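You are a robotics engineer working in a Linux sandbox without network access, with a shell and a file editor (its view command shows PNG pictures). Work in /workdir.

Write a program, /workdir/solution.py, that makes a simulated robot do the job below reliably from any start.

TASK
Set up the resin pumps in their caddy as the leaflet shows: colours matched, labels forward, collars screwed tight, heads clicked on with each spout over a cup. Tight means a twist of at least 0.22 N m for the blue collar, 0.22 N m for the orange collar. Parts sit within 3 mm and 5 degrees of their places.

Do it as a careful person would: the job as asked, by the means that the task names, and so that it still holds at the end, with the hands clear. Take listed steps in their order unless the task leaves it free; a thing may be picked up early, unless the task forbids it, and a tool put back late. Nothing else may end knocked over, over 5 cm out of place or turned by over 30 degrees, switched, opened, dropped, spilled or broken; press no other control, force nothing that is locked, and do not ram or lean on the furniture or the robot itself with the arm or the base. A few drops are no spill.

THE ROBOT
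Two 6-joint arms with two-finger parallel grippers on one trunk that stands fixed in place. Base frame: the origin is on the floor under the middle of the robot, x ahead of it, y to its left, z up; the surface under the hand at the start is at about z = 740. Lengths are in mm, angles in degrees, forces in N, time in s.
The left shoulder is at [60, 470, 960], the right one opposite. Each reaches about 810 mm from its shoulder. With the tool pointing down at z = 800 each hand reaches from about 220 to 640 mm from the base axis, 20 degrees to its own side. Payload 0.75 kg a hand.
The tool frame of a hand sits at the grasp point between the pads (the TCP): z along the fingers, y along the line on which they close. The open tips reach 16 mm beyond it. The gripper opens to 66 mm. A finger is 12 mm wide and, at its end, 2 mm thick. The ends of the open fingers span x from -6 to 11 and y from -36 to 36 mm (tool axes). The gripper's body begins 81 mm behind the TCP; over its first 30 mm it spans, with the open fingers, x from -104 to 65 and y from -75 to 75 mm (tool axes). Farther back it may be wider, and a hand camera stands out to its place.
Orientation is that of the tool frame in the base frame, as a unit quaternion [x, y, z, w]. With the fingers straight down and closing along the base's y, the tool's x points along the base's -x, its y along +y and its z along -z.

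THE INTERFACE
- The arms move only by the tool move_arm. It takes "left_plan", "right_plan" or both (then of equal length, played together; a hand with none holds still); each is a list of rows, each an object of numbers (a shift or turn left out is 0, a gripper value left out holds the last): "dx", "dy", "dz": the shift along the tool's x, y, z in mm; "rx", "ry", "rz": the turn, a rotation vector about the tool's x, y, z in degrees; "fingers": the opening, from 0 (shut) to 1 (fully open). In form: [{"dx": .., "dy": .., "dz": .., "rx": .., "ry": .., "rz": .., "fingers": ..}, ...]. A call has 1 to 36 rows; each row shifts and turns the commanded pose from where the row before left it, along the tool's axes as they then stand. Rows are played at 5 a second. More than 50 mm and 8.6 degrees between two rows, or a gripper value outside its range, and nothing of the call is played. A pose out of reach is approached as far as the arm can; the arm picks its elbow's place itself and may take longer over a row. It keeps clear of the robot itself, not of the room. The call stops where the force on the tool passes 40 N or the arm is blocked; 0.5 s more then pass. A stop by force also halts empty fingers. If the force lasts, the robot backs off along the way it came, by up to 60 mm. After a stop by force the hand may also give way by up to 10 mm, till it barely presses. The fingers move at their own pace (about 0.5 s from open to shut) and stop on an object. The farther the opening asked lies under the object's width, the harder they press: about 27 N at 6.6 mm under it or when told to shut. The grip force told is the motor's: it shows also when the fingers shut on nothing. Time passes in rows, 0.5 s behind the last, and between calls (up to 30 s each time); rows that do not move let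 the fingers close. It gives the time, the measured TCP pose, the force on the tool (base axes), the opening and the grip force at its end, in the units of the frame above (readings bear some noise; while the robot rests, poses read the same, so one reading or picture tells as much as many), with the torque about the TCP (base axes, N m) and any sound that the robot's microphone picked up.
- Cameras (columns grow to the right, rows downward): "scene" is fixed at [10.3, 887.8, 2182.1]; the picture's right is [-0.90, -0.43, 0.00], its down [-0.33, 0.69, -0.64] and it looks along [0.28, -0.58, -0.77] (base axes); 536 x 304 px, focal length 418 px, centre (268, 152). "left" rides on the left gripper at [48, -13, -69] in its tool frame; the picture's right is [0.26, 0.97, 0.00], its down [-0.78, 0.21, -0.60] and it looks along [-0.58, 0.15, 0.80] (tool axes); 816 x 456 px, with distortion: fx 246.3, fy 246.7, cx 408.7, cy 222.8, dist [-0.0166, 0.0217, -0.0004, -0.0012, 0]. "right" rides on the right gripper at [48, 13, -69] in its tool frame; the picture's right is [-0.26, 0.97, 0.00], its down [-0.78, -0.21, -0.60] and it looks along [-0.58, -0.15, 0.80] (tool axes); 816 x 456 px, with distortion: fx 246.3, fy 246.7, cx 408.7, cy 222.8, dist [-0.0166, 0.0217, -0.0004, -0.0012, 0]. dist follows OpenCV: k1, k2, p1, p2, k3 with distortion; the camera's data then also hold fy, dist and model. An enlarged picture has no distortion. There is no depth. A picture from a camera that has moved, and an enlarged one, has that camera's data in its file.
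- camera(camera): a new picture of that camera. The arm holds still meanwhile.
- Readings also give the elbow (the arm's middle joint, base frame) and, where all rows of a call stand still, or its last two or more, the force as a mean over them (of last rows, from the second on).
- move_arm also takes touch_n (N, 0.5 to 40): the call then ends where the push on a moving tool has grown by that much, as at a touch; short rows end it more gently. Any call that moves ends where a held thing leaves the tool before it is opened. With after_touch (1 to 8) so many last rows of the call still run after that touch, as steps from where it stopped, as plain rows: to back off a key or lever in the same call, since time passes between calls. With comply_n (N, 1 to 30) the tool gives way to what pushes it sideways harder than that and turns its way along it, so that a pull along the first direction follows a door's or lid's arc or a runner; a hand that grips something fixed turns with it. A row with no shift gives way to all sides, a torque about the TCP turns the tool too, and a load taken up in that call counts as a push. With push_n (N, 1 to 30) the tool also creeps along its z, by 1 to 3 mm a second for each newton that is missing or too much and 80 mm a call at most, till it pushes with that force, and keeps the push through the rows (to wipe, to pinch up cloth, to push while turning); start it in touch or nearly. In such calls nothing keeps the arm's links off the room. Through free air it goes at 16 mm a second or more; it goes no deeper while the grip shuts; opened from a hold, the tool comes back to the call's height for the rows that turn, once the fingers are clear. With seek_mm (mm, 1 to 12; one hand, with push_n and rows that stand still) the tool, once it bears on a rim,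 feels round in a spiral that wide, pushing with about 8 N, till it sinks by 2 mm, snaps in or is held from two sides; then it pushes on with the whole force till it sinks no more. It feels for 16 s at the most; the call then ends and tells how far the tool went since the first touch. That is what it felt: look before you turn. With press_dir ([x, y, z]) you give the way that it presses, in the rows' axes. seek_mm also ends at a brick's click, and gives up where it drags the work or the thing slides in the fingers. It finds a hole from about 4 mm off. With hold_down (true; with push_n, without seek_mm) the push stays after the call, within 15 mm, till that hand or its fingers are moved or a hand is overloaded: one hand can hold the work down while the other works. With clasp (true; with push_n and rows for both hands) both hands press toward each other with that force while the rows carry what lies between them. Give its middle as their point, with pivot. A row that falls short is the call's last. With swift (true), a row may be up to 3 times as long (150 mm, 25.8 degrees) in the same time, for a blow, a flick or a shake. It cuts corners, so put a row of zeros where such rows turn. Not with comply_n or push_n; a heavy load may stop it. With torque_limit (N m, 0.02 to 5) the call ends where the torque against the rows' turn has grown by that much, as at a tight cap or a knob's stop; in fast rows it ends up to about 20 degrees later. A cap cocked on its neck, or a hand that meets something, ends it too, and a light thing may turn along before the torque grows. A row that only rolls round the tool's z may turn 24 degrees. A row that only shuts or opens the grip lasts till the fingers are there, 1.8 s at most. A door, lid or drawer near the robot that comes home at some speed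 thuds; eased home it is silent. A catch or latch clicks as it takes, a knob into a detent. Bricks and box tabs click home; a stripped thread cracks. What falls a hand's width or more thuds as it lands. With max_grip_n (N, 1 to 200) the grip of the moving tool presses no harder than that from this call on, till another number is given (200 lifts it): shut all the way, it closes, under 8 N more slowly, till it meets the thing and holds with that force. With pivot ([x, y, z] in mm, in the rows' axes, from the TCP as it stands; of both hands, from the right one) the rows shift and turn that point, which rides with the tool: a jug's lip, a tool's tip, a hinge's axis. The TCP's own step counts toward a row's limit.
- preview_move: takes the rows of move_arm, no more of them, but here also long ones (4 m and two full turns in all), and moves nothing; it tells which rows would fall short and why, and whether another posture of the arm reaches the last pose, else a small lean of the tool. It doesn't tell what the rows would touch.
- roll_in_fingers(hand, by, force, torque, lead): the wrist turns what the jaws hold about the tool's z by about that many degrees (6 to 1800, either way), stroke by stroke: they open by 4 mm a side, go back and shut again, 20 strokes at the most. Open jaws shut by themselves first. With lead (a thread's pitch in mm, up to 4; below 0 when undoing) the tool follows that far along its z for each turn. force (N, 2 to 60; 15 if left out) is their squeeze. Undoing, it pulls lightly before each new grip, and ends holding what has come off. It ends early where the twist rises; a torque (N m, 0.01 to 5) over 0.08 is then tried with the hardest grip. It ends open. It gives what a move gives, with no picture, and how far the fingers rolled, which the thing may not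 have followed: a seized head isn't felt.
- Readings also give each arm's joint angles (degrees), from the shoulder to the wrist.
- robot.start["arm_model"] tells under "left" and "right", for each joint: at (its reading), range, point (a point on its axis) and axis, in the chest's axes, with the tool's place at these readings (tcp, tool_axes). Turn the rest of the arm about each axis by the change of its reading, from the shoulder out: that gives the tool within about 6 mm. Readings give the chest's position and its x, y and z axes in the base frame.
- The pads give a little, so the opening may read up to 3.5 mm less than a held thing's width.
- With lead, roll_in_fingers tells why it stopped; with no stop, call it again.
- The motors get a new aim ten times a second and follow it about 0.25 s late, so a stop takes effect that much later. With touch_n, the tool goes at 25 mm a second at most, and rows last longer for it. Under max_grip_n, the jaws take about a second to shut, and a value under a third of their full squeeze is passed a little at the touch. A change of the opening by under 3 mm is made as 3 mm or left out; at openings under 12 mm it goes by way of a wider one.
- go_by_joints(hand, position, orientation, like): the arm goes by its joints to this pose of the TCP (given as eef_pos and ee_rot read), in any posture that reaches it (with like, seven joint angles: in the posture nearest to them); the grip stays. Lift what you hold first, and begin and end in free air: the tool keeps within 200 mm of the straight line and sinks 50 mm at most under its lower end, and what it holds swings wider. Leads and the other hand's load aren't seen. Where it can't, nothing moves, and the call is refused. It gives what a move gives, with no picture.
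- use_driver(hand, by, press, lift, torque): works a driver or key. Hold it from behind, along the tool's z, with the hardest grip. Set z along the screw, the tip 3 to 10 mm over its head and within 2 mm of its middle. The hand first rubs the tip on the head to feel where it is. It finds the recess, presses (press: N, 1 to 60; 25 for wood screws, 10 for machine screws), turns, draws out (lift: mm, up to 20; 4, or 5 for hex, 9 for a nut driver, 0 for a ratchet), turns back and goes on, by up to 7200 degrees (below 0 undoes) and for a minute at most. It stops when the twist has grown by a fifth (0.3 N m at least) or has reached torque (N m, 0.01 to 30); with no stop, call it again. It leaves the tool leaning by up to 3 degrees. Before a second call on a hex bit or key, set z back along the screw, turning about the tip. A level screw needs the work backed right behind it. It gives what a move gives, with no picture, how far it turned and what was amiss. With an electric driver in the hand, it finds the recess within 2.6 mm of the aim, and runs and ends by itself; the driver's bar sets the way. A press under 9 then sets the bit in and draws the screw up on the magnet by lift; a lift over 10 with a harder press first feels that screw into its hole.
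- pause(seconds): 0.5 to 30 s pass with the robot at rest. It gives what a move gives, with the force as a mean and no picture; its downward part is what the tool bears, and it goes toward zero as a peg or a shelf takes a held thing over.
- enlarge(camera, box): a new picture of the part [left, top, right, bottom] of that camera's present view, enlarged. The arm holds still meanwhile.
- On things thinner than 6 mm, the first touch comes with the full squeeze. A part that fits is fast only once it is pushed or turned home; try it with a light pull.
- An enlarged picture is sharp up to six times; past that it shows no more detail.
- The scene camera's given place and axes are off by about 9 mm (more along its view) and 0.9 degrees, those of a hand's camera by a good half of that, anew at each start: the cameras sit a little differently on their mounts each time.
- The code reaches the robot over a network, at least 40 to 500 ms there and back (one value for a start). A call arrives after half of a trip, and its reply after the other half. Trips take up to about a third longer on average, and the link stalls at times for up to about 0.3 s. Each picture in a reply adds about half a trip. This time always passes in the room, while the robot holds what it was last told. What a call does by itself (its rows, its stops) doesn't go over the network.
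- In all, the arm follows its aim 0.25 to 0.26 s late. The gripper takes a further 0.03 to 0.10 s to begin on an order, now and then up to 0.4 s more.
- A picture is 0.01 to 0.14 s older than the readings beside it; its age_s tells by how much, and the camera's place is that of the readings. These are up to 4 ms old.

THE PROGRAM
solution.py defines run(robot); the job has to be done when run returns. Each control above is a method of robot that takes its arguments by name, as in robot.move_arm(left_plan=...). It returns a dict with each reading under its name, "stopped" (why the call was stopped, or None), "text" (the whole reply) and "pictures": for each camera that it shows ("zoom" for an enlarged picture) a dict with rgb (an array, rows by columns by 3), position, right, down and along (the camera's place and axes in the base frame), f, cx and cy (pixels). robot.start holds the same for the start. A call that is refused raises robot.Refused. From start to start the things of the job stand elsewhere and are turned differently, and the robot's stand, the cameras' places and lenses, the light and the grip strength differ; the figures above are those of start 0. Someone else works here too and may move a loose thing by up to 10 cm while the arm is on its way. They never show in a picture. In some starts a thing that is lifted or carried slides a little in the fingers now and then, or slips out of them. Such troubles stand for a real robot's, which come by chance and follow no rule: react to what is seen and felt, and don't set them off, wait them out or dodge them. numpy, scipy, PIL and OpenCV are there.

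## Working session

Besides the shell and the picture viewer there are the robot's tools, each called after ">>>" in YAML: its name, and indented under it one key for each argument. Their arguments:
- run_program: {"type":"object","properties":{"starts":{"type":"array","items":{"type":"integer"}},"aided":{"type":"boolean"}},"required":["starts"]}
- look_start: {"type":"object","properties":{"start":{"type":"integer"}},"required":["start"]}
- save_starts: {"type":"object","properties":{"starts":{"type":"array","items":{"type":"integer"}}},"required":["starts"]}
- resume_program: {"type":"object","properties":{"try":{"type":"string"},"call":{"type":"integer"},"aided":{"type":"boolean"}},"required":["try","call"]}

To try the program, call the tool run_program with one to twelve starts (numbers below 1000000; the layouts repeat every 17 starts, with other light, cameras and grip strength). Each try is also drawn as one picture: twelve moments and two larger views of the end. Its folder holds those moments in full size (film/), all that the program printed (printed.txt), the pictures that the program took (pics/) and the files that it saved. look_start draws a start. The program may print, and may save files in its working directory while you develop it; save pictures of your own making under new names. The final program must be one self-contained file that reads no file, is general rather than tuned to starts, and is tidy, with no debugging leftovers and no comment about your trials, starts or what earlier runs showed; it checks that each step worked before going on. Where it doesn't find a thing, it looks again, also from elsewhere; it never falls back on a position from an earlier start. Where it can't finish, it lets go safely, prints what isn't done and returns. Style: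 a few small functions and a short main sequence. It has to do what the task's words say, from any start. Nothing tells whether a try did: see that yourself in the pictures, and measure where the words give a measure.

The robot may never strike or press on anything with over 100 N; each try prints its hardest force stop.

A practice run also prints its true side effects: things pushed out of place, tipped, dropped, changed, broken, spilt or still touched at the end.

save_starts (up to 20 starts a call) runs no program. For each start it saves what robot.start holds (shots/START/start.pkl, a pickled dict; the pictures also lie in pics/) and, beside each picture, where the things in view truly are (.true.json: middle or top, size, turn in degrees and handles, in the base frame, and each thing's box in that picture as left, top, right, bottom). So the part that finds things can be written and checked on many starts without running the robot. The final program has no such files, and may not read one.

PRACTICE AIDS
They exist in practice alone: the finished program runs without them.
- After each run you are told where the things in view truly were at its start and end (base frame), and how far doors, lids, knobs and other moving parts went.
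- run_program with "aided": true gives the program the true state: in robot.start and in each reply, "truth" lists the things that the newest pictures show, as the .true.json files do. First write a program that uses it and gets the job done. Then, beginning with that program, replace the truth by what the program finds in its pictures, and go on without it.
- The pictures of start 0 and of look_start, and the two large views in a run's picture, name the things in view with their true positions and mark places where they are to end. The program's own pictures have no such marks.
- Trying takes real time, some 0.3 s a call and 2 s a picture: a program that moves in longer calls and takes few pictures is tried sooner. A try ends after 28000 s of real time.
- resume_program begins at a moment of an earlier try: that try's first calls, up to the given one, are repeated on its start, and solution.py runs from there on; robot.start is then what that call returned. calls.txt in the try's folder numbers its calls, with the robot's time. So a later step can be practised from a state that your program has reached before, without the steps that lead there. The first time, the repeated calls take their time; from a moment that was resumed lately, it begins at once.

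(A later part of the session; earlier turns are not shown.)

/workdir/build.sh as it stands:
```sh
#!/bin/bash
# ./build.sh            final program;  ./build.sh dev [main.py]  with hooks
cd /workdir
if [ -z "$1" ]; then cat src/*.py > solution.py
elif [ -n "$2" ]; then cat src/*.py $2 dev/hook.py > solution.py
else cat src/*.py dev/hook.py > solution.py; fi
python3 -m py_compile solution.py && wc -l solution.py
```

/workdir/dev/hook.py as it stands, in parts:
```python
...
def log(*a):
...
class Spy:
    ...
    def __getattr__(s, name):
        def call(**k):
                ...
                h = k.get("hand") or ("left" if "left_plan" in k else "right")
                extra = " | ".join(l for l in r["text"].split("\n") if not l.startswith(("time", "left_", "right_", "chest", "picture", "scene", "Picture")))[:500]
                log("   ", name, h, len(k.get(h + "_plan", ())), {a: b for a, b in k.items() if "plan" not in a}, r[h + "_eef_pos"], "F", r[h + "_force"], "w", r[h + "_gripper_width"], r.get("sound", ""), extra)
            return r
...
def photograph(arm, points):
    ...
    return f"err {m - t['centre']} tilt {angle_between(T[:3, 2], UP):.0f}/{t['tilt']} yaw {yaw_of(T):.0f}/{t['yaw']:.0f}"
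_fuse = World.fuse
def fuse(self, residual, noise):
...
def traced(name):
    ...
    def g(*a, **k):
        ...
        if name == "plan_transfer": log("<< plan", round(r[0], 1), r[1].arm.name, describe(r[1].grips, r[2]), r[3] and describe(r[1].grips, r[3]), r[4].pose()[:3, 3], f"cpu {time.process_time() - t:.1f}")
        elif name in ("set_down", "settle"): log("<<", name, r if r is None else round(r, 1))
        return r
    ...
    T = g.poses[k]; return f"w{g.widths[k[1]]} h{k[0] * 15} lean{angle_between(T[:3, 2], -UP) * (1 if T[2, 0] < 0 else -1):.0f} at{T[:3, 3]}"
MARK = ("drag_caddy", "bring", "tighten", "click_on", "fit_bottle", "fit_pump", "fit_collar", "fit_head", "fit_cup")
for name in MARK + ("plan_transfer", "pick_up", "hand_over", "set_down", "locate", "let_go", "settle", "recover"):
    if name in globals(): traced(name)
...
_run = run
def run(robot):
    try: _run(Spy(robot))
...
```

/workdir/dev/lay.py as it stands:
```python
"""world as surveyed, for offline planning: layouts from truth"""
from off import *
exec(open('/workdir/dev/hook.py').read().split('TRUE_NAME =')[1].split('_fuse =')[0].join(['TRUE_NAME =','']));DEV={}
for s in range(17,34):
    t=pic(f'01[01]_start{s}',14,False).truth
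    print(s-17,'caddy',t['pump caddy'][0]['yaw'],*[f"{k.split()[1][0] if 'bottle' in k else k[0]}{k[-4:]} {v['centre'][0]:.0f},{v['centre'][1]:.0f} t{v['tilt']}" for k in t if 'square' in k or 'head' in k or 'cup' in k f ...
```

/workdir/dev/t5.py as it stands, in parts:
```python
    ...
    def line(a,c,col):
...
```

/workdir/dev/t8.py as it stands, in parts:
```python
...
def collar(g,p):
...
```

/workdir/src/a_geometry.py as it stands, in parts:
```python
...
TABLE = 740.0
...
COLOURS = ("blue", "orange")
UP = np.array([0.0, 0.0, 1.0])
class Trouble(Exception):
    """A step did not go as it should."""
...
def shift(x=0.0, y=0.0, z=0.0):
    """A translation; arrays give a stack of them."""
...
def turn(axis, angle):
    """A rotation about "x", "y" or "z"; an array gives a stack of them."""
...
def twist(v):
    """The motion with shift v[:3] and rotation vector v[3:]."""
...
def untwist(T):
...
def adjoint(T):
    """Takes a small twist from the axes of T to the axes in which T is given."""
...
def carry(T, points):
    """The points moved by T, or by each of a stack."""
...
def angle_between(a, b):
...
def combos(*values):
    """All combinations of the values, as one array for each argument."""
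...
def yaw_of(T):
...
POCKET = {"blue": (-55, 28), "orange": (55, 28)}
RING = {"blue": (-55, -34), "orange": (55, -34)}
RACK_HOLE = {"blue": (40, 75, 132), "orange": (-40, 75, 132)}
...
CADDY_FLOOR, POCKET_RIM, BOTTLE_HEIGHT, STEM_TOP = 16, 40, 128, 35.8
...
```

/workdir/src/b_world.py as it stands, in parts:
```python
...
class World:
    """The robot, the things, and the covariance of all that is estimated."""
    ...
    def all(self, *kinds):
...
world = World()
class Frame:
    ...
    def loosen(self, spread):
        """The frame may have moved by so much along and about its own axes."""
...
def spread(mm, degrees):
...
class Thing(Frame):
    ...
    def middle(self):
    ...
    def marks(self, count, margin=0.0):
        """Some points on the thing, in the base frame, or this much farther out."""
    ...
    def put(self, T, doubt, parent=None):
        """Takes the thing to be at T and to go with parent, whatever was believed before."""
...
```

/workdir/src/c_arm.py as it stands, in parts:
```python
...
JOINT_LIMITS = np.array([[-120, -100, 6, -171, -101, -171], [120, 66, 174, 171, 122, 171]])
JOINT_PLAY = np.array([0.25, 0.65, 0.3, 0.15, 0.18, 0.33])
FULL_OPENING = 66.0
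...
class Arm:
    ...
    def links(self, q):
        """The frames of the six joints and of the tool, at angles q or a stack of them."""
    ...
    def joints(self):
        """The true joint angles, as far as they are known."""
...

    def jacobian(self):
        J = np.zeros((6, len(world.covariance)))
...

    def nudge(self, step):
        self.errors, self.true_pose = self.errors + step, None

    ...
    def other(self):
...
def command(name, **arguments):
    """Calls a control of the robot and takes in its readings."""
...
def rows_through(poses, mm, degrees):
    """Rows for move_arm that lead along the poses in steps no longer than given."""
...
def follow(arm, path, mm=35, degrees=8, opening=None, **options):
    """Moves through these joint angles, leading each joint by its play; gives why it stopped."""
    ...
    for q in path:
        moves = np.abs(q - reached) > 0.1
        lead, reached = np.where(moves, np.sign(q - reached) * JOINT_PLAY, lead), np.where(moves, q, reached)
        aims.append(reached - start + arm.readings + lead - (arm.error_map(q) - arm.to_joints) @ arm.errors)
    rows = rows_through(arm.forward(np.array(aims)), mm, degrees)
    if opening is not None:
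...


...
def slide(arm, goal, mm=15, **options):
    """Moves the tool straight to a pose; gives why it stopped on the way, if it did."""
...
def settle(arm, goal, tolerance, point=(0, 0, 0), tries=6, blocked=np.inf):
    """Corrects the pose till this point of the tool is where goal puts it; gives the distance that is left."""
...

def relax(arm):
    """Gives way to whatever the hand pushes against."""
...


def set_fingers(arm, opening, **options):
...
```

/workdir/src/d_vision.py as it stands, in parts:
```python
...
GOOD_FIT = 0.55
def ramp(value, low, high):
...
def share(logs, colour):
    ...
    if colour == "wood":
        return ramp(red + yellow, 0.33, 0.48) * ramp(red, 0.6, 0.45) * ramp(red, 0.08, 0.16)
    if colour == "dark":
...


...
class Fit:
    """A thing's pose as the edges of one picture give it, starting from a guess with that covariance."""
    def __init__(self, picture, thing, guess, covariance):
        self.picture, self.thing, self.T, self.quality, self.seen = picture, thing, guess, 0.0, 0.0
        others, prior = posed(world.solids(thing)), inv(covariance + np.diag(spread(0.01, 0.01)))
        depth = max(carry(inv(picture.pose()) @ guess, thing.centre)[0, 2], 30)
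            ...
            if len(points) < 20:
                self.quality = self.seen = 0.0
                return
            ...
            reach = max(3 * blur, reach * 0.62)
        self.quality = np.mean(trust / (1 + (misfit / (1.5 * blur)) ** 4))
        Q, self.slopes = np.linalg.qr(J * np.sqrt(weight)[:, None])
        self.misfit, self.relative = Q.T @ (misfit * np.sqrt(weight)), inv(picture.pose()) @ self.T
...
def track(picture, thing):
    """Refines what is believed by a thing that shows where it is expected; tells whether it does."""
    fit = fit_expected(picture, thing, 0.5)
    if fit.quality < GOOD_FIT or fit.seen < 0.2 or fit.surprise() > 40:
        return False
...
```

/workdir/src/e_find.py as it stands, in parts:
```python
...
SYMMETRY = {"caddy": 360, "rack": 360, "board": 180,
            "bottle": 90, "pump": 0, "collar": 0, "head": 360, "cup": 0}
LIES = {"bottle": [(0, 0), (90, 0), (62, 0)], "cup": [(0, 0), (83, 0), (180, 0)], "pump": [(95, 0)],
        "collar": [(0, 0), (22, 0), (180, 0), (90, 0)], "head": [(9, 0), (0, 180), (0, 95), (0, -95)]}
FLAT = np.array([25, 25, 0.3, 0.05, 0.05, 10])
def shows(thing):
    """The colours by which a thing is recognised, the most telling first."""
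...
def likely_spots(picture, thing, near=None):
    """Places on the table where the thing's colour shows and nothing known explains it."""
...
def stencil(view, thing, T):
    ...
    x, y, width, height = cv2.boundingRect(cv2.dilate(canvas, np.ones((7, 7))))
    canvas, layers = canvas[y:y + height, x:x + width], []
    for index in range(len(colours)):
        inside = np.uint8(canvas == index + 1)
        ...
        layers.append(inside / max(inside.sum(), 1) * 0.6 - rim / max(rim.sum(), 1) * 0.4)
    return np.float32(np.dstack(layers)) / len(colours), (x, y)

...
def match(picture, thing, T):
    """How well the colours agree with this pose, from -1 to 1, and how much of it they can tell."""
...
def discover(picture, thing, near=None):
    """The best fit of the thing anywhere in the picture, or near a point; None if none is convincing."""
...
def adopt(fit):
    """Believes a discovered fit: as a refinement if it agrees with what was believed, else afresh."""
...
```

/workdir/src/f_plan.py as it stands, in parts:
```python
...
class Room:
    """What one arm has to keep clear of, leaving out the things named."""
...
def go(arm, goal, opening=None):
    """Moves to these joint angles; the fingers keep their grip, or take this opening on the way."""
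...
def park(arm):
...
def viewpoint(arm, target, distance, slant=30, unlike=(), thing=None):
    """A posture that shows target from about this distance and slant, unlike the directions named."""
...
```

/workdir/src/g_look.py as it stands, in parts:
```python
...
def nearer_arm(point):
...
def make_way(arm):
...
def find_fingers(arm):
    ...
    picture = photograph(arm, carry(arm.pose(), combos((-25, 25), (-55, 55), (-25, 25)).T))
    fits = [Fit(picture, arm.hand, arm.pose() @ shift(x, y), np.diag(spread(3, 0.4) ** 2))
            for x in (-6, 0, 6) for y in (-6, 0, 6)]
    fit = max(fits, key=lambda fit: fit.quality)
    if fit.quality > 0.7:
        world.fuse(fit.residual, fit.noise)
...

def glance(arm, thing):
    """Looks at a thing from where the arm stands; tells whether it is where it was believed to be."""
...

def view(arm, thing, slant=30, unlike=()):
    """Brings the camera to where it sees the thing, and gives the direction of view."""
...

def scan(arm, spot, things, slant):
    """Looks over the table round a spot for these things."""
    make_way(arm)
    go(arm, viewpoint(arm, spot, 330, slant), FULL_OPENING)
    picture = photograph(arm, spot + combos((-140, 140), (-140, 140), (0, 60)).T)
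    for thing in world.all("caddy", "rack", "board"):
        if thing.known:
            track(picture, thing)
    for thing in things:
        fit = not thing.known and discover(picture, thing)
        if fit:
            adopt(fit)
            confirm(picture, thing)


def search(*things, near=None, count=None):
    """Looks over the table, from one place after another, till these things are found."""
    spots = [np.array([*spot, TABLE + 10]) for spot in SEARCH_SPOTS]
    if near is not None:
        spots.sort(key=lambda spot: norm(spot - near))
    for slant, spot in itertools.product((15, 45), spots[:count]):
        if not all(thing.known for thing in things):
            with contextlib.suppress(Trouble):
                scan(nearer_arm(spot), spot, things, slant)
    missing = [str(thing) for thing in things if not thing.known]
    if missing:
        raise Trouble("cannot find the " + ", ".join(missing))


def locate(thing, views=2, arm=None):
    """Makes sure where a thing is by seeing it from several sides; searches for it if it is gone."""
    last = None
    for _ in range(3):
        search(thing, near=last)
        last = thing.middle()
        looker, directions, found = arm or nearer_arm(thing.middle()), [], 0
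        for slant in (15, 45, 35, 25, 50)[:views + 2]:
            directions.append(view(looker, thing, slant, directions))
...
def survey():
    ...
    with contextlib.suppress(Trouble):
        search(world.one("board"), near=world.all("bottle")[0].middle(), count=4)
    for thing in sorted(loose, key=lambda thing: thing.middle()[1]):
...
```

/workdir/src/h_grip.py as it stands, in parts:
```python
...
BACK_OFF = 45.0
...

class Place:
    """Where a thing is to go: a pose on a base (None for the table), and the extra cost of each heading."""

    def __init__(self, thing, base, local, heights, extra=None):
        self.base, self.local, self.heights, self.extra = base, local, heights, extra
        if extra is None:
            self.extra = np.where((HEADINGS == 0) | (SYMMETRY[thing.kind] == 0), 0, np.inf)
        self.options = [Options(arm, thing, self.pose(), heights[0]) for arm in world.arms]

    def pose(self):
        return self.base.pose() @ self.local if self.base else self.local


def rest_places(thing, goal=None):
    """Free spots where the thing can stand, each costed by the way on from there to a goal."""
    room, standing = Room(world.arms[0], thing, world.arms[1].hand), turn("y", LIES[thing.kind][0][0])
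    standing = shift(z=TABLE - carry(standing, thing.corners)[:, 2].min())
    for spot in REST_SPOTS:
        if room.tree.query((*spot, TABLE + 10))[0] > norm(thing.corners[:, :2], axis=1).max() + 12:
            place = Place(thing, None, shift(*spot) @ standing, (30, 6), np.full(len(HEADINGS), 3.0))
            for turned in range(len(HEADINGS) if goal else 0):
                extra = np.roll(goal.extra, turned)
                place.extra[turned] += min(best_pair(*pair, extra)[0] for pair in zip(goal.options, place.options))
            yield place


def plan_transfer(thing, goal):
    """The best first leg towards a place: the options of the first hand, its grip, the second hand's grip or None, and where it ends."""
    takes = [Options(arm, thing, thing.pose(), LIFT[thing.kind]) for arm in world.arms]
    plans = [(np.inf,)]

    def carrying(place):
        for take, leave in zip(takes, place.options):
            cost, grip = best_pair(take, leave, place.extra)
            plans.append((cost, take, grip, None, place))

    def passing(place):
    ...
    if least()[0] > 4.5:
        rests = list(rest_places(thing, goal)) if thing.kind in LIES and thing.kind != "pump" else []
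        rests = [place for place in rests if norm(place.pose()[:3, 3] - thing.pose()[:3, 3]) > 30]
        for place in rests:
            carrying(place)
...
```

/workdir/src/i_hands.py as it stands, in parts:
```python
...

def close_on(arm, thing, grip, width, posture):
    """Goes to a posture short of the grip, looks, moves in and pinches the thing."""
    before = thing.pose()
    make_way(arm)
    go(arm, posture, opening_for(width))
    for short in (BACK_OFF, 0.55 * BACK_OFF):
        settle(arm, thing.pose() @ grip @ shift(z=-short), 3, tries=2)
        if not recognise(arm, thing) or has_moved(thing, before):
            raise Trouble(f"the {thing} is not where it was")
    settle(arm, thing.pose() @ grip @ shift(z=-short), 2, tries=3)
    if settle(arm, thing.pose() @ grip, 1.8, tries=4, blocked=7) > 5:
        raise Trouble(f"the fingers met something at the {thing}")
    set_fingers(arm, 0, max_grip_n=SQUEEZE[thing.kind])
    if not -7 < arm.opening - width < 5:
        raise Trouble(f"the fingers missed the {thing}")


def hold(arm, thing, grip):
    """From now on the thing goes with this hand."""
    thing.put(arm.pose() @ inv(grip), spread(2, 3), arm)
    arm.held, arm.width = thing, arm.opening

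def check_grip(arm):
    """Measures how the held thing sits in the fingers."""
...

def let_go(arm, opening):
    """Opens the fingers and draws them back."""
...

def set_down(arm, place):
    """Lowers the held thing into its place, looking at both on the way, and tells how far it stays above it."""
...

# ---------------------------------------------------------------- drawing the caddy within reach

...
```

View /workdir/v/a.png

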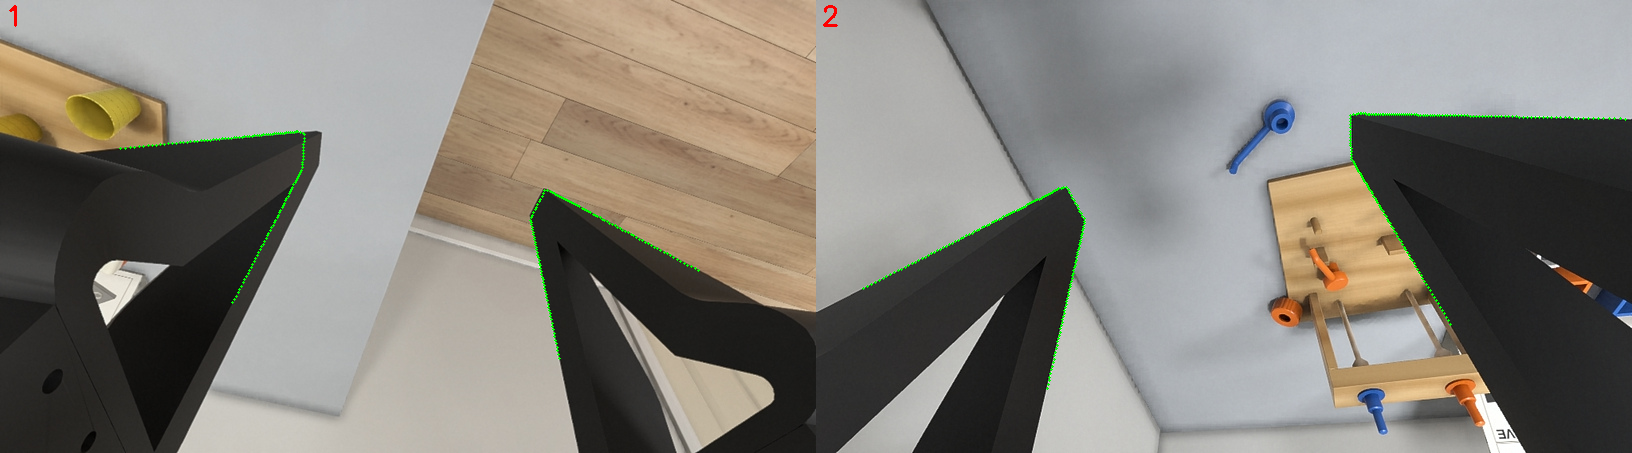

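```bash
cd /workdir && cat > /tmp/ed.py <<'E'
import sys
def sub(f, a, b, n=1):
    p=f'/workdir/src/{f}.py' if '/' not in f else f
    s=open(p).read()
    assert s.count(a)>=1, ('missing', f, a[:60])
    assert n!=1 or s.count(a)==1, ('many', f, a[:60])
    open(p,'w').write(s.replace(a,b))
def between(f, a, b, new):
    """replace from start of a up to (not including) b; b=None: to the end"""
    p=f'/workdir/src/{f}.py'; s=open(p).read(); i=s.index(a); j=s.index(b,i+1) if b else len(s)
    open(p,'w').write(s[:i]+new+s[j:])
E
cp /tmp/ed.py dev/ed.py; cd dev; python3 - <<'E'
from ed import *
# --- vision
sub('d_vision','ramp(red + yellow, 0.33, 0.48)','ramp(red + yellow, 0.27, 0.4)')
sub('d_vision','''        self.quality = np.mean(trust / (1 + (misfit / (1.5 * blur)) ** 4))
''','''        close = 1 / (1 + (misfit / (1.5 * blur)) ** 4)
        self.quality, self.contrast = np.mean(trust * close), np.mean(strength * close)
''')
sub('d_vision','''        self.picture, self.thing, self.T, self.quality, self.seen = picture, thing, guess, 0.0, 0.0
''','''        self.picture, self.thing, self.T = picture, thing, guess
''')
sub('d_vision','self.quality = self.seen = 0.0','self.quality = self.contrast = self.seen = 0.0')
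sub('d_vision','fit.quality < GOOD_FIT or fit.seen < 0.2 or','fit.quality < GOOD_FIT + 0.25 * ramp(fit.seen, 0.3, 0.05) or')
sub('e_find','''    canvas, layers = canvas[y:y + height, x:x + width], []
''','''    canvas, layers, weights = canvas[y:y + height, x:x + width], [], []
''')
sub('e_find','''    return np.float32(np.dstack(layers)) / len(colours), (x, y)''','''        weights.append(np.sqrt(inside.sum() + 1))
    return np.float32(np.dstack(layers) * weights / sum(weights)), (x, y)''')
# --- arm
sub('c_arm','JOINT_PLAY = np.array([0.25, 0.65, 0.3, 0.15, 0.18, 0.33])','JOINT_PLAY = np.array([0.25, 0.65, 0.3, 0.05, 0.1, 0.3])')
between('c_arm','    def jacobian(self):','    def nudge','''    def screws(self):
        """The twist, in base axes, that a degree of each joint gives."""
        return np.transpose([adjoint(T)[:, axis] for T, axis in zip(self.links(self.joints()), (5, 4, 4, 3, 4, 3))])

    def jacobian(self):
        J = np.zeros((6, len(world.covariance)))
        J[:, self.block] = self.screws() @ self.to_joints
        return J

''')
sub('c_arm','moves = np.abs(q - reached) > 0.1','moves = np.abs(q - reached) > JOINT_PLAY / 4')
sub('c_arm','rows = rows_through(arm.forward(np.array(aims)), mm, degrees)','rows = rows_through(arm.forward(np.array(aims)), mm, degrees) + [{}] * 2')
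sub('c_arm','def relax(arm):','''def fine_step(arm, point, aside, sink=0.0, rotation=(0, 0, 0)):
    """Joint angles that move a point of the tool aside by the wrist alone, and down by the shoulder.

    Waist and elbow stay as they are, since they start with a jerk.
    """
    slopes = adjoint(shift(*-carry(arm.pose(), point)[0])) @ arm.screws()
    weights, used, step = np.array([4, 4, 1 if sink else 0.2, 1, 1, 1]), [1, 3, 4, 5][not sink:], np.zeros(6)
    step[used] = np.linalg.lstsq(weights[:, None] * slopes[:, used], weights * np.r_[aside, -sink, rotation], None)[0]
    step[1] = max(step[1], 0)
    return arm.joints() + step


def relax(arm):''')
# --- looking
between('g_look','    fits = [Fit(picture, arm.hand','    if fit.quality > 0.7','''    starts = arm.pose() @ shift(*combos(*[(-7, 0, 7)] * 3))
    fit = max((Fit(picture, arm.hand, T, np.diag(spread(3, 0.4) ** 2)) for T in starts), key=lambda fit: fit.contrast)
''')
between('g_look','def glance','def view(','''def refit(picture, thing):
    """Finds a thing that has slid or tipped a little from where it is believed to be."""
    about_middle = thing.pose() @ shift(*thing.centre)
    changes = np.vstack([np.zeros(6), np.diag(spread(7, 20)), -np.diag(spread(7, 20))])
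    starts = [about_middle @ twist(change) @ shift(*-thing.centre) for change in changes]
    fit = max((Fit(picture, thing, T, np.diag(spread(4, 7) ** 2)) for T in starts), key=lambda fit: fit.quality)
    if fit.quality < GOOD_FIT + 0.12 or match(picture, thing, fit.T)[0] < 0.3:
        return False
    thing.put(fit.T, spread(6, 8), thing.parent)
    world.fuse(fit.residual, fit.noise)
    return True


def recognise(arm, thing):
    """Looks at a thing from where the arm stands, and round about if it has moved; tells whether it was found."""
    picture = photograph(arm, thing.marks(100, 12))
    if confirm(picture, thing) or thing.kind in LIES and refit(picture, thing):
        return True
    fit = discover(photograph(arm, thing.marks(100, 110)), thing, thing.middle())
    if fit:
        adopt(fit)
    return bool(fit) and confirm(photograph(arm, thing.marks(100, 12)), thing)


''')
between('g_look','def scan(','def locate(','''def scan(arm, spot, things, slant):
    """Looks over the table round a spot for these things; gives places where their colours show unexplained."""
    make_way(arm)
    go(arm, viewpoint(arm, spot, 330, slant), FULL_OPENING)
    picture = photograph(arm, spot + combos((-150, 150), (-150, 150), (0, 90)).T)
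    for thing in world.all("caddy", "rack", "board"):
        if thing.known:
            track(picture, thing)
    for thing in things:
        fit = not thing.known and discover(picture, thing)
        if fit:
            adopt(fit)
            confirm(picture, thing)
    return [lead for thing in things if not thing.known for lead in likely_spots(picture, thing)[:1]]


def search(*things, near=None, count=40):
    """Looks over the table, from one place after another and closer at what may be them, till these things are found."""
    spots = [np.array([*spot, TABLE + 10]) for spot in SEARCH_SPOTS]
    if near is not None:
        spots = sorted(spots + [np.r_[near[:2], TABLE + 10]], key=lambda spot: norm(spot - near))
    agenda, followed = [(spot, slant) for slant in (15, 45) for spot in spots], []
    for _ in range(count):
        if agenda and not all(thing.known for thing in things):
            spot, slant = agenda.pop(0)
            with contextlib.suppress(Trouble):
                for lead in scan(nearer_arm(spot), spot, things, slant):
                    tried = sum(norm(lead - other) < 70 for other in followed)
                    if tried < 2:
                        followed.append(lead)
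                        agenda.insert(1 + 3 * tried, (lead, 20 + 25 * tried))
    missing = [str(thing) for thing in things if not thing.known]
    if missing:
        raise Trouble("cannot find the " + ", ".join(missing))


''')
sub('g_look','near=world.all("bottle")[0].middle(), count=4)','near=world.all("bottle")[0].middle(), count=5)')
# --- grips
between('h_grip','class Place:','def plan_transfer','''class Place:
    """Where a thing is to go: a pose on a base (None for the table), and the extra cost of each heading.

    The heights are those above it at which to stop and look; below the last but 10 mm, the fit gets tight.
    """

    def __init__(self, thing, base, local, heights, extra=None):
        self.thing, self.base, self.local, self.heights, self.extra = thing, base, local, heights, extra
        if extra is None:
            self.extra = np.where((HEADINGS == 0) | (SYMMETRY[thing.kind] == 0), 0, np.inf)

    def pose(self):
        return self.base.pose() @ self.local if self.base else self.local

    @functools.cached_property
    def options(self):
        return [Options(arm, self.thing, self.pose(), self.heights[0]) for arm in world.arms]


def rest_places(thing, goal=None):
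    """Free places where the thing can stand, each costed by the way on from there to a goal."""
    if thing.kind == "pump":
        places = [(world.one("rack"), shift(*RACK_HOLE[thing.colour]), (140, 26))]
    else:
        room, radius = Room(world.arms[0], thing, world.arms[1].hand), norm(thing.corners[:, :2], axis=1).max()
        places = [(None, shift(*spot, TABLE), (30, 10)) for spot in REST_SPOTS
                  if room.tree.query((*spot, TABLE + 10))[0] > radius + 12]
    for where in places:
        place = Place(thing, *where, np.full(len(HEADINGS), 3.0))
        for turned in range(len(HEADINGS) if goal else 0):
            extra = np.roll(goal.extra, turned)
            place.extra[turned] += min(best_pair(*pair, extra)[0] for pair in zip(goal.options, place.options))
        yield place


''')
sub('h_grip','''        rests = list(rest_places(thing, goal)) if thing.kind in LIES and thing.kind != "pump" else []
        rests = [place for place in rests if norm(place.pose()[:3, 3] - thing.pose()[:3, 3]) > 30]
''','''        rests = [place for place in rest_places(thing, goal) if norm(place.pose()[:3, 3] - thing.pose()[:3, 3]) > 30]
''')
# --- hands
between('i_hands','def close_on','def hold(','''def close_on(arm, thing, grip, width, posture):
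    """Goes to a posture short of the grip, looks, moves in and pinches the thing."""
    before = thing.pose()
    make_way(arm)
    go(arm, posture, opening_for(width))
    for short in (BACK_OFF, 0.55 * BACK_OFF):
        settle(arm, thing.pose() @ grip @ shift(z=-short), 3, tries=2)
        if not recognise(arm, thing) or has_moved(thing, before):
            raise Trouble(f"the {thing} is not where it was")
    settle(arm, thing.pose() @ grip @ shift(z=-short), 2.5, tries=2)
    if settle(arm, thing.pose() @ grip, 1.8, tries=4, blocked=7) < 5:
        set_fingers(arm, 0, max_grip_n=SQUEEZE[thing.kind])
        if -7 < arm.opening - width < 5:
            return
    thing.loosen(spread(5, 5) if thing.kind in LIES else FLAT / 5)
    let_go(arm, opening_for(width))
    raise Trouble(f"the fingers did not get hold of the {thing}")


''')
between('i_hands','def check_grip','def let_go','''def still_holds(arm):
    return arm.opening > arm.width - 5


def check_grip(arm, *also):
    """Measures how the held thing sits in the fingers, and gives the picture, which takes in these points too."""
    thing = arm.held
    if not still_holds(arm):
        raise Trouble(f"the {thing} has slipped out of the fingers")
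    thing.loosen(spread(1.5, 2))
    picture = photograph(arm, np.vstack([thing.marks(100, 15), *also]))
    if not (confirm(picture, thing) or refit(picture, thing)):
        raise Trouble(f"the {thing} does not show in the fingers")
    return picture


''')
between('i_hands','def set_down','# ---------------------------------------------------------------- drawing','''def call_watcher(arm, spot):
    """Brings the other hand's camera to look at a spot from the side; tells whether it could."""
    watcher, own = arm.other(), spot - arm.camera.pose()[:3, 3]
    with contextlib.suppress(Trouble):
        go(watcher, viewpoint(watcher, spot, 160, 65, [own], arm.held), FULL_OPENING)
        return True


def compare(arm, place, watched):
    """Measures the held thing against the base of its place."""
    thing = arm.held
    seat = carry(place.pose(), thing.corners[thing.corners[:, 2] > -20] * 1.2)
    pictures = [check_grip(arm, seat)]
    if watched:
        pictures.append(photograph(arm.other(), np.vstack([thing.marks(100, 10), seat])))
        confirm(pictures[1], thing)
    if place.base and not sum(confirm(picture, place.base) for picture in pictures):
        before = place.base.pose()
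        if not recognise(arm.other() if watched else arm, place.base) or has_moved(place.base, before):
            raise Trouble(f"the {place.base} is not where it was")


def ease_down(arm, goal, point, rim):
    """Lowers the tool towards goal in small steps till it bears on something; gives how far it stays above.

    Till it is past the rim, it is steered by the wrist and only sinks while it is in line.
    """
    def miss():
        return (carry(goal, point) - carry(arm.pose(), point))[0]

    held_back = waited = 0
    while held_back < 5 and miss()[2] < 2:
        height, free = -miss()[2], -miss()[2] > rim - 3
        waited = waited + 1 if free and height < rim + 6 and norm(miss()[:2]) > 0.6 and waited < 3 else 0
        sink = 0 if waited else 3
        turning = untwist(goal @ inv(arm.pose()))[3:] * free
        if follow(arm, [fine_step(arm, point, miss()[:2] * free, sink, turning)]):
            raise Trouble(f"the {arm.name} hand was stopped")
        held_back = held_back * (0.7 if sink else 1) + sink - (height + miss()[2])
    return -miss()[2]


def wiggle(arm, point):
    """Moves this point of the tool round a small spiral and back to its middle."""
    angles = np.arange(0, 1100, 45)
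    spiral = carry(turn("z", angles), [(1, 0, 0)])[:, 0, :2] * np.interp(angles, (0, 900, 1080), (1, 4.5, 0))[:, None]
    follow(arm, [fine_step(arm, point, aside) for aside in spiral], 2, 1)


def set_down(arm, place):
    """Lowers the held thing into its place, looking at both on the way."""
    thing = arm.held
    grips = Grips(inv(thing.local)[None], [arm.width], place.extra[:, None])
    options = Options(arm, thing, place.pose(), place.heights[0], grips)
    heading = next(options.ranked(), None)
    if heading is None:
        raise Trouble(f"the {thing} cannot be set down as it is held")
    make_way(arm)
    go(arm, options.q[2][heading])
    watched = place.base and call_watcher(arm, place.pose()[:3, 3] + 20 * UP)

    def goal():
        return place.pose() @ turn("z", HEADINGS[heading[0]]) @ inv(thing.local)

    for heights in (place.heights, place.heights[-1:], place.heights[-1:]):
        for height in heights:
            compare(arm, place, watched)
            settle(arm, shift(z=height) @ goal(), 2.5, carry(thing.local, -height * UP), tries=2, blocked=8)
        compare(arm, place, watched)
        above = ease_down(arm, goal(), thing.local[:3, 3], height - 10)
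        if above > 4 and place.base:
            wiggle(arm, thing.local[:3, 3])
            above = ease_down(arm, goal(), thing.local[:3, 3], np.inf)
        if above < 4 or not place.base:
            return
        slide(arm, shift(z=height - above) @ arm.pose())
    raise Trouble(f"the {thing} does not go into its place")


def carry_towards(thing, goal):
    """Takes a thing to its place or, failing that, to where it can be taken better; gives the arm that holds it there."""
    _, options, grip, second, place = plan_transfer(thing, goal)
    arm = options.arm
    pick_up(thing, options, grip)
    if second:
        hand_over(arm, *options.grips.one(second))
        arm = arm.other()
    set_down(arm, place)
    return arm, place is goal


def lay_aside(arm):
    """Lifts what the hand holds and stands it in a free place."""
    thing = arm.held
    with contextlib.suppress(Trouble):
        slide(arm, shift(z=LIFT[thing.kind]) @ arm.pose())
    for place in rest_places(thing):
        with contextlib.suppress(Trouble):
            if still_holds(arm):
                return set_down(arm, place)


def recover():
    """Empties the hands after a step has gone wrong."""
    for arm in world.arms:
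        thing = arm.held
        if thing:
            if still_holds(arm):
                lay_aside(arm)
            lost = not still_holds(arm)
            with contextlib.suppress(Trouble):
                let_go(arm, opening_for(arm.width))
            thing.known = not lost


''')
sub('g_look','''    last = None
    for _ in range(3):''','''    last = thing.middle() if thing.middle()[2] > TABLE else None
    for _ in range(3):''')
E
cat > /workdir/src/j_steps.py <<'E'
# ---------------------------------------------------------------- the steps of the leaflet

COLLAR_RESTING, COLLAR_HOME = -8.0, -14.0
HEAD_HOME = 24.0


def label_of(bottle):
    """The colour of a bottle's label and the turn that brings it to the front, if it has been seen."""
    face, colour = np.unravel_index(bottle.labels[:, :2].argmax(), (4, 2))
    if bottle.labels[face, colour] > max(12, bottle.labels[face, 2]):
        return COLOURS[colour], turn("z", -90 * face)


def learn_label(bottle):
    """Looks at a bottle from one side after another till its label shows."""
    directions = []
    while len(directions) < 4 and not label_of(bottle):
        arm = nearer_arm(bottle.middle())
        directions.append(view(arm, bottle, 55, directions))
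        recognise(arm, bottle)
    return label_of(bottle)


def place_for(thing, colour):
    """Where the leaflet puts a thing; None for a bottle whose label does not show."""
    caddy = world.one("caddy")
    if thing.kind == "bottle":
        if not learn_label(thing):
            return None
        thing.colour, front = label_of(thing)
        return Place(thing, caddy, shift(*POCKET[thing.colour], CADDY_FLOOR) @ front, (48, 34))
    if thing.kind == "cup":
        return Place(thing, caddy, shift(*RING[colour], CADDY_FLOOR), (32, 18))
    if thing.kind == "pump":
        return Place(thing, world.one("bottle", colour), shift(z=BOTTLE_HEIGHT), (140, 26))
    pump = world.one("pump", colour)
    if thing.kind == "collar":
        return Place(thing, pump, shift(z=COLLAR_RESTING), (60, 38, 20))
    forward = turn("z", yaw_of(caddy.pose()) - 90 - yaw_of(pump.pose()))
    return Place(thing, pump, shift(z=HEAD_HOME) @ forward, (32, 22))


def misplacement(thing, place):
    """How far a thing is from its place: aside and above in mm, tilted and turned in degrees."""
    T = inv(place.pose()) @ thing.pose()
    return norm(T[:2, 3]), T[2, 3], angle_between(T[:3, 2], UP), yaw_of(T) * (SYMMETRY[thing.kind] > 0)


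def sits(thing, place):
    aside, above, tilted, turned = misplacement(thing, place)
    log("SITS", thing, np.array([aside, above, tilted, turned]))
    return aside < 4.5 and above < (8 if thing.kind in ("collar", "head") else 3.5) and tilted < 8 and abs(turned) < 30


def fit(thing, colour=None):
    """Brings a thing into its place and sees that it sits there."""
    for _ in range(5):
        locate(thing, 1)
        place = place_for(thing, colour)
        if place and sits(thing, place):
            return thing.put(thing.pose(), spread(0.5, 0.5), place.base)
        arm, arrived = carry_towards(thing, place)
        if arrived and thing.kind == "head":
            press(arm, 20)
        let_go(arm, opening_for(arm.width))
    raise Trouble(f"the {thing} does not get to its place")


def grip_from_above(thing, site):
    """Pinches a thing that sits in its place with the tool along its axis; gives the arm."""
    height, width = GRIP_SITES[thing.kind][site][:2]
    grips = Grips((shift(z=height) @ turn("y", 180))[None], [width])
    choices = []
    for arm in world.arms:
        options = Options(arm, thing, thing.pose(), 0, grips)
        choices += [(options.costs[grip] + abs(options.q[1][grip][5]) / 90, options, grip) for grip in options.ranked()]
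    if not choices:
        raise Trouble(f"the {thing} cannot be reached from above")
    _, options, grip = min(choices, key=lambda choice: choice[0])
    close_on(options.arm, thing, *grips.one(grip), options.q[0][grip])
    return options.arm


def tighten(collar):
    arm = grip_from_above(collar, 0)
    for _ in range(3):
        reply = command("roll_in_fingers", hand=arm.name, by=1080, force=15, torque=0.3, lead=3)
        log("ROLL", reply["text"][-400:] if 0 else "", {k: v for k, v in reply.items() if not k.startswith(("left", "right", "text", "pict", "truth", "chest"))})
        if "twist" in reply["text"]:
            break
    arm.aim = None
    let_go(arm, opening_for(36))
    collar.loosen(spread(4, 3))
    locate(collar, 1)
    sits(collar, place_for(collar, collar.colour))


def bring_caddy():
    caddy = world.one("caddy")
    for _ in range(6):
        if drag_caddy(caddy):
            return
    raise Trouble("the caddy does not come within reach")


def attempt(step, *arguments):
    """Does a step, and does it again from the beginning if it goes wrong."""
    for tries_left in (3, 2, 1, 0):
        try:
            return step(*arguments)
        except Trouble as trouble:
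            print(trouble)
            recover()
            if not tries_left:
                raise


E
python3 - <<'E'
from ed import *
between('z_main','def run(robot):',None,'''def assemble():
    attempt(bring_caddy)
    for bottle in sorted(world.all("bottle"), key=lambda bottle: bottle.middle()[0]):
        attempt(fit, bottle)
    for colour in COLOURS:
        attempt(fit, world.one("pump", colour), colour)
    for colour in COLOURS:
        attempt(fit, world.one("collar", colour), colour)
        attempt(tighten, world.one("collar", colour))
    for colour in COLOURS:
        attempt(fit, world.one("head", colour), colour)
    for cup, colour in zip(world.all("cup"), COLOURS):
        attempt(fit, cup, colour)


def run(robot):
    furnish(robot)
    survey()
    assemble()
    for arm in world.arms:
        park(arm)
''')
H='/workdir/dev/hook.py'
sub(H,'''MARK = ("drag_caddy", "bring", "tighten", "click_on", "fit_bottle", "fit_pump", "fit_collar", "fit_head", "fit_cup")''','''MARK = ("bring_caddy", "fit", "tighten", "click_on", "aim_spout")''')
sub(H,'''"let_go", "settle", "recover")''','''"let_go", "settle", "recover", "ease_down", "wiggle", "call_watcher", "refit", "drag_caddy", "scan")''')
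sub(H,'''("set_down", "settle")''','''("ease_down", "settle", "refit")''')
sub(H,'''extra = " | ".join(l for l in r["text"].split("\\n") if not l.startswith(("time", "left_", "right_", "chest", "picture", "scene", "Picture")))[:500]''','''extra = " | ".join(l for l in r["text"].split("\\n") if not l.startswith(("time", "left_", "right_", "chest", "picture", "scene", "Picture")) and "joints allow" not in l)[:700]''')
sub(H,'''_fuse = World.fuse''','''_fine = fine_step
def fine_step(arm, point, aside, sink=0.0, rotation=None):
    if rotation is None: return _fine(arm, point, aside)
    log("      fine", aside, sink, rotation, f"z {carry(arm.pose(), point)[0, 2]:.1f}")
    return _fine(arm, point, aside, sink, rotation)
_fuse = World.fuse''')
E
cd /workdir; grep -n "glance\|def fit\|\bfit\b *=" src/*.py | head -30
```

```text
src/d_vision.py:256:def fit_expected(picture, thing, slack=1.0):
src/d_vision.py:263:    fit = fit_expected(picture, thing, 0.5)
src/e_find.py:127:            fit = Fit(picture, thing, Fit(picture, thing, T, doubt).T, doubt / 2)
src/g_look.py:21:    fit = max((Fit(picture, arm.hand, T, np.diag(spread(3, 0.4) ** 2)) for T in starts), key=lambda fit: fit.contrast)
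src/g_look.py:53:    fit = max((Fit(picture, thing, T, np.diag(spread(4, 7) ** 2)) for T in starts), key=lambda fit: fit.quality)
src/g_look.py:66:    fit = discover(photograph(arm, thing.marks(100, 110)), thing, thing.middle())
src/g_look.py:88:        fit = not thing.known and discover(picture, thing)
src/j_steps.py:55:def fit(thing, colour=None):
```

```bash
cd /workdir && sed -i 's/^def fit(thing, colour=None)/def install(thing, colour=None)/' src/j_steps.py && sed -i 's/attempt(fit, /attempt(install, /' src/z_main.py && sed -i 's/"bring_caddy", "fit",/"bring_caddy", "install",/' dev/hook.py && cd dev && python3 w3.py 016_start11 rack 13 17 22 | grep -v spots && cd .. && ./build.sh dev && python3 dev/lay.py 2>/dev/null | head -40 | cut -c1-200
```

```text
  score 0.52 q 0.85 agree 0.77 told 0.69 seen 0.82 [ 523.2 -351.   739.5] -85
  score 0.35 q 0.08 agree 0.41 told 0.80 seen 0.85 [ 517.4 -363.6  737. ] -51
  score 0.40 q 0.94 agree 0.77 told 0.57 seen 0.51 [ 524.6 -347.9  738.3] -86
  score 0.29 q 0.10 agree 0.34 told 0.65 seen 0.67 [ 545.1 -331.8  750.5] 170
  score 0.29 q 0.90 agree 0.76 told 0.51 seen 0.48 [ 522.3 -349.5  737.6] -86
  score 0.27 q 0.48 agree 0.41 told 0.54 seen 0.47 [ 548.6 -357.4  741.6] 4
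2053 solution.py
0 | caddy | -165.0 | d cup 399,272 t84
1 | caddy | -87.0 | d cup 372,95 t83 | rttle 691,128 t90 | ohead 399,-522 t180 | bhead 327,-396 t15
2 | caddy | -103.0
3 | caddy | -89.0 | d cup 371,195 t83 | bhead 501,-381 t180
4 | caddy | -10.0
5 | caddy | -90.0 | rttle 664,181 t90 | ohead 441,-513 t180 | bhead 378,-377 t90
6 | caddy | 84.0 | ohead 506,-443 t18
7 | caddy | -90.0 | ohead 454,-493 t15
8 | caddy | -90.0 | d cup 371,257 t84 | ohead 427,-524 t180 | bhead 514,-355 t13 | httle 531,345 t90
9 | caddy | 20.0 | d cup 442,242 t83
10 | caddy | -93.0 | ohead 558,-497 t14 | d cup 438,281 t83
11 | caddy | -90.0 | bhead 368,-458 t180 | ohead 515,-401 t16
12 | caddy | -26.0 | d cup 378,155 t83 | httle 642,384 t90
13 | caddy | -98.0 | ohead 561,-456 t18 | d cup 390,258 t83
14 | caddy | -110.0
15 | caddy | -91.0 | ohead 505,-456 t90 | rttle 668,106 t64 | bhead 357,-311 t180
16 | caddy | 170.0 | bhead 391,-250 t180 | ohead 510,-446 t100 | d cup 384,135 t83
```

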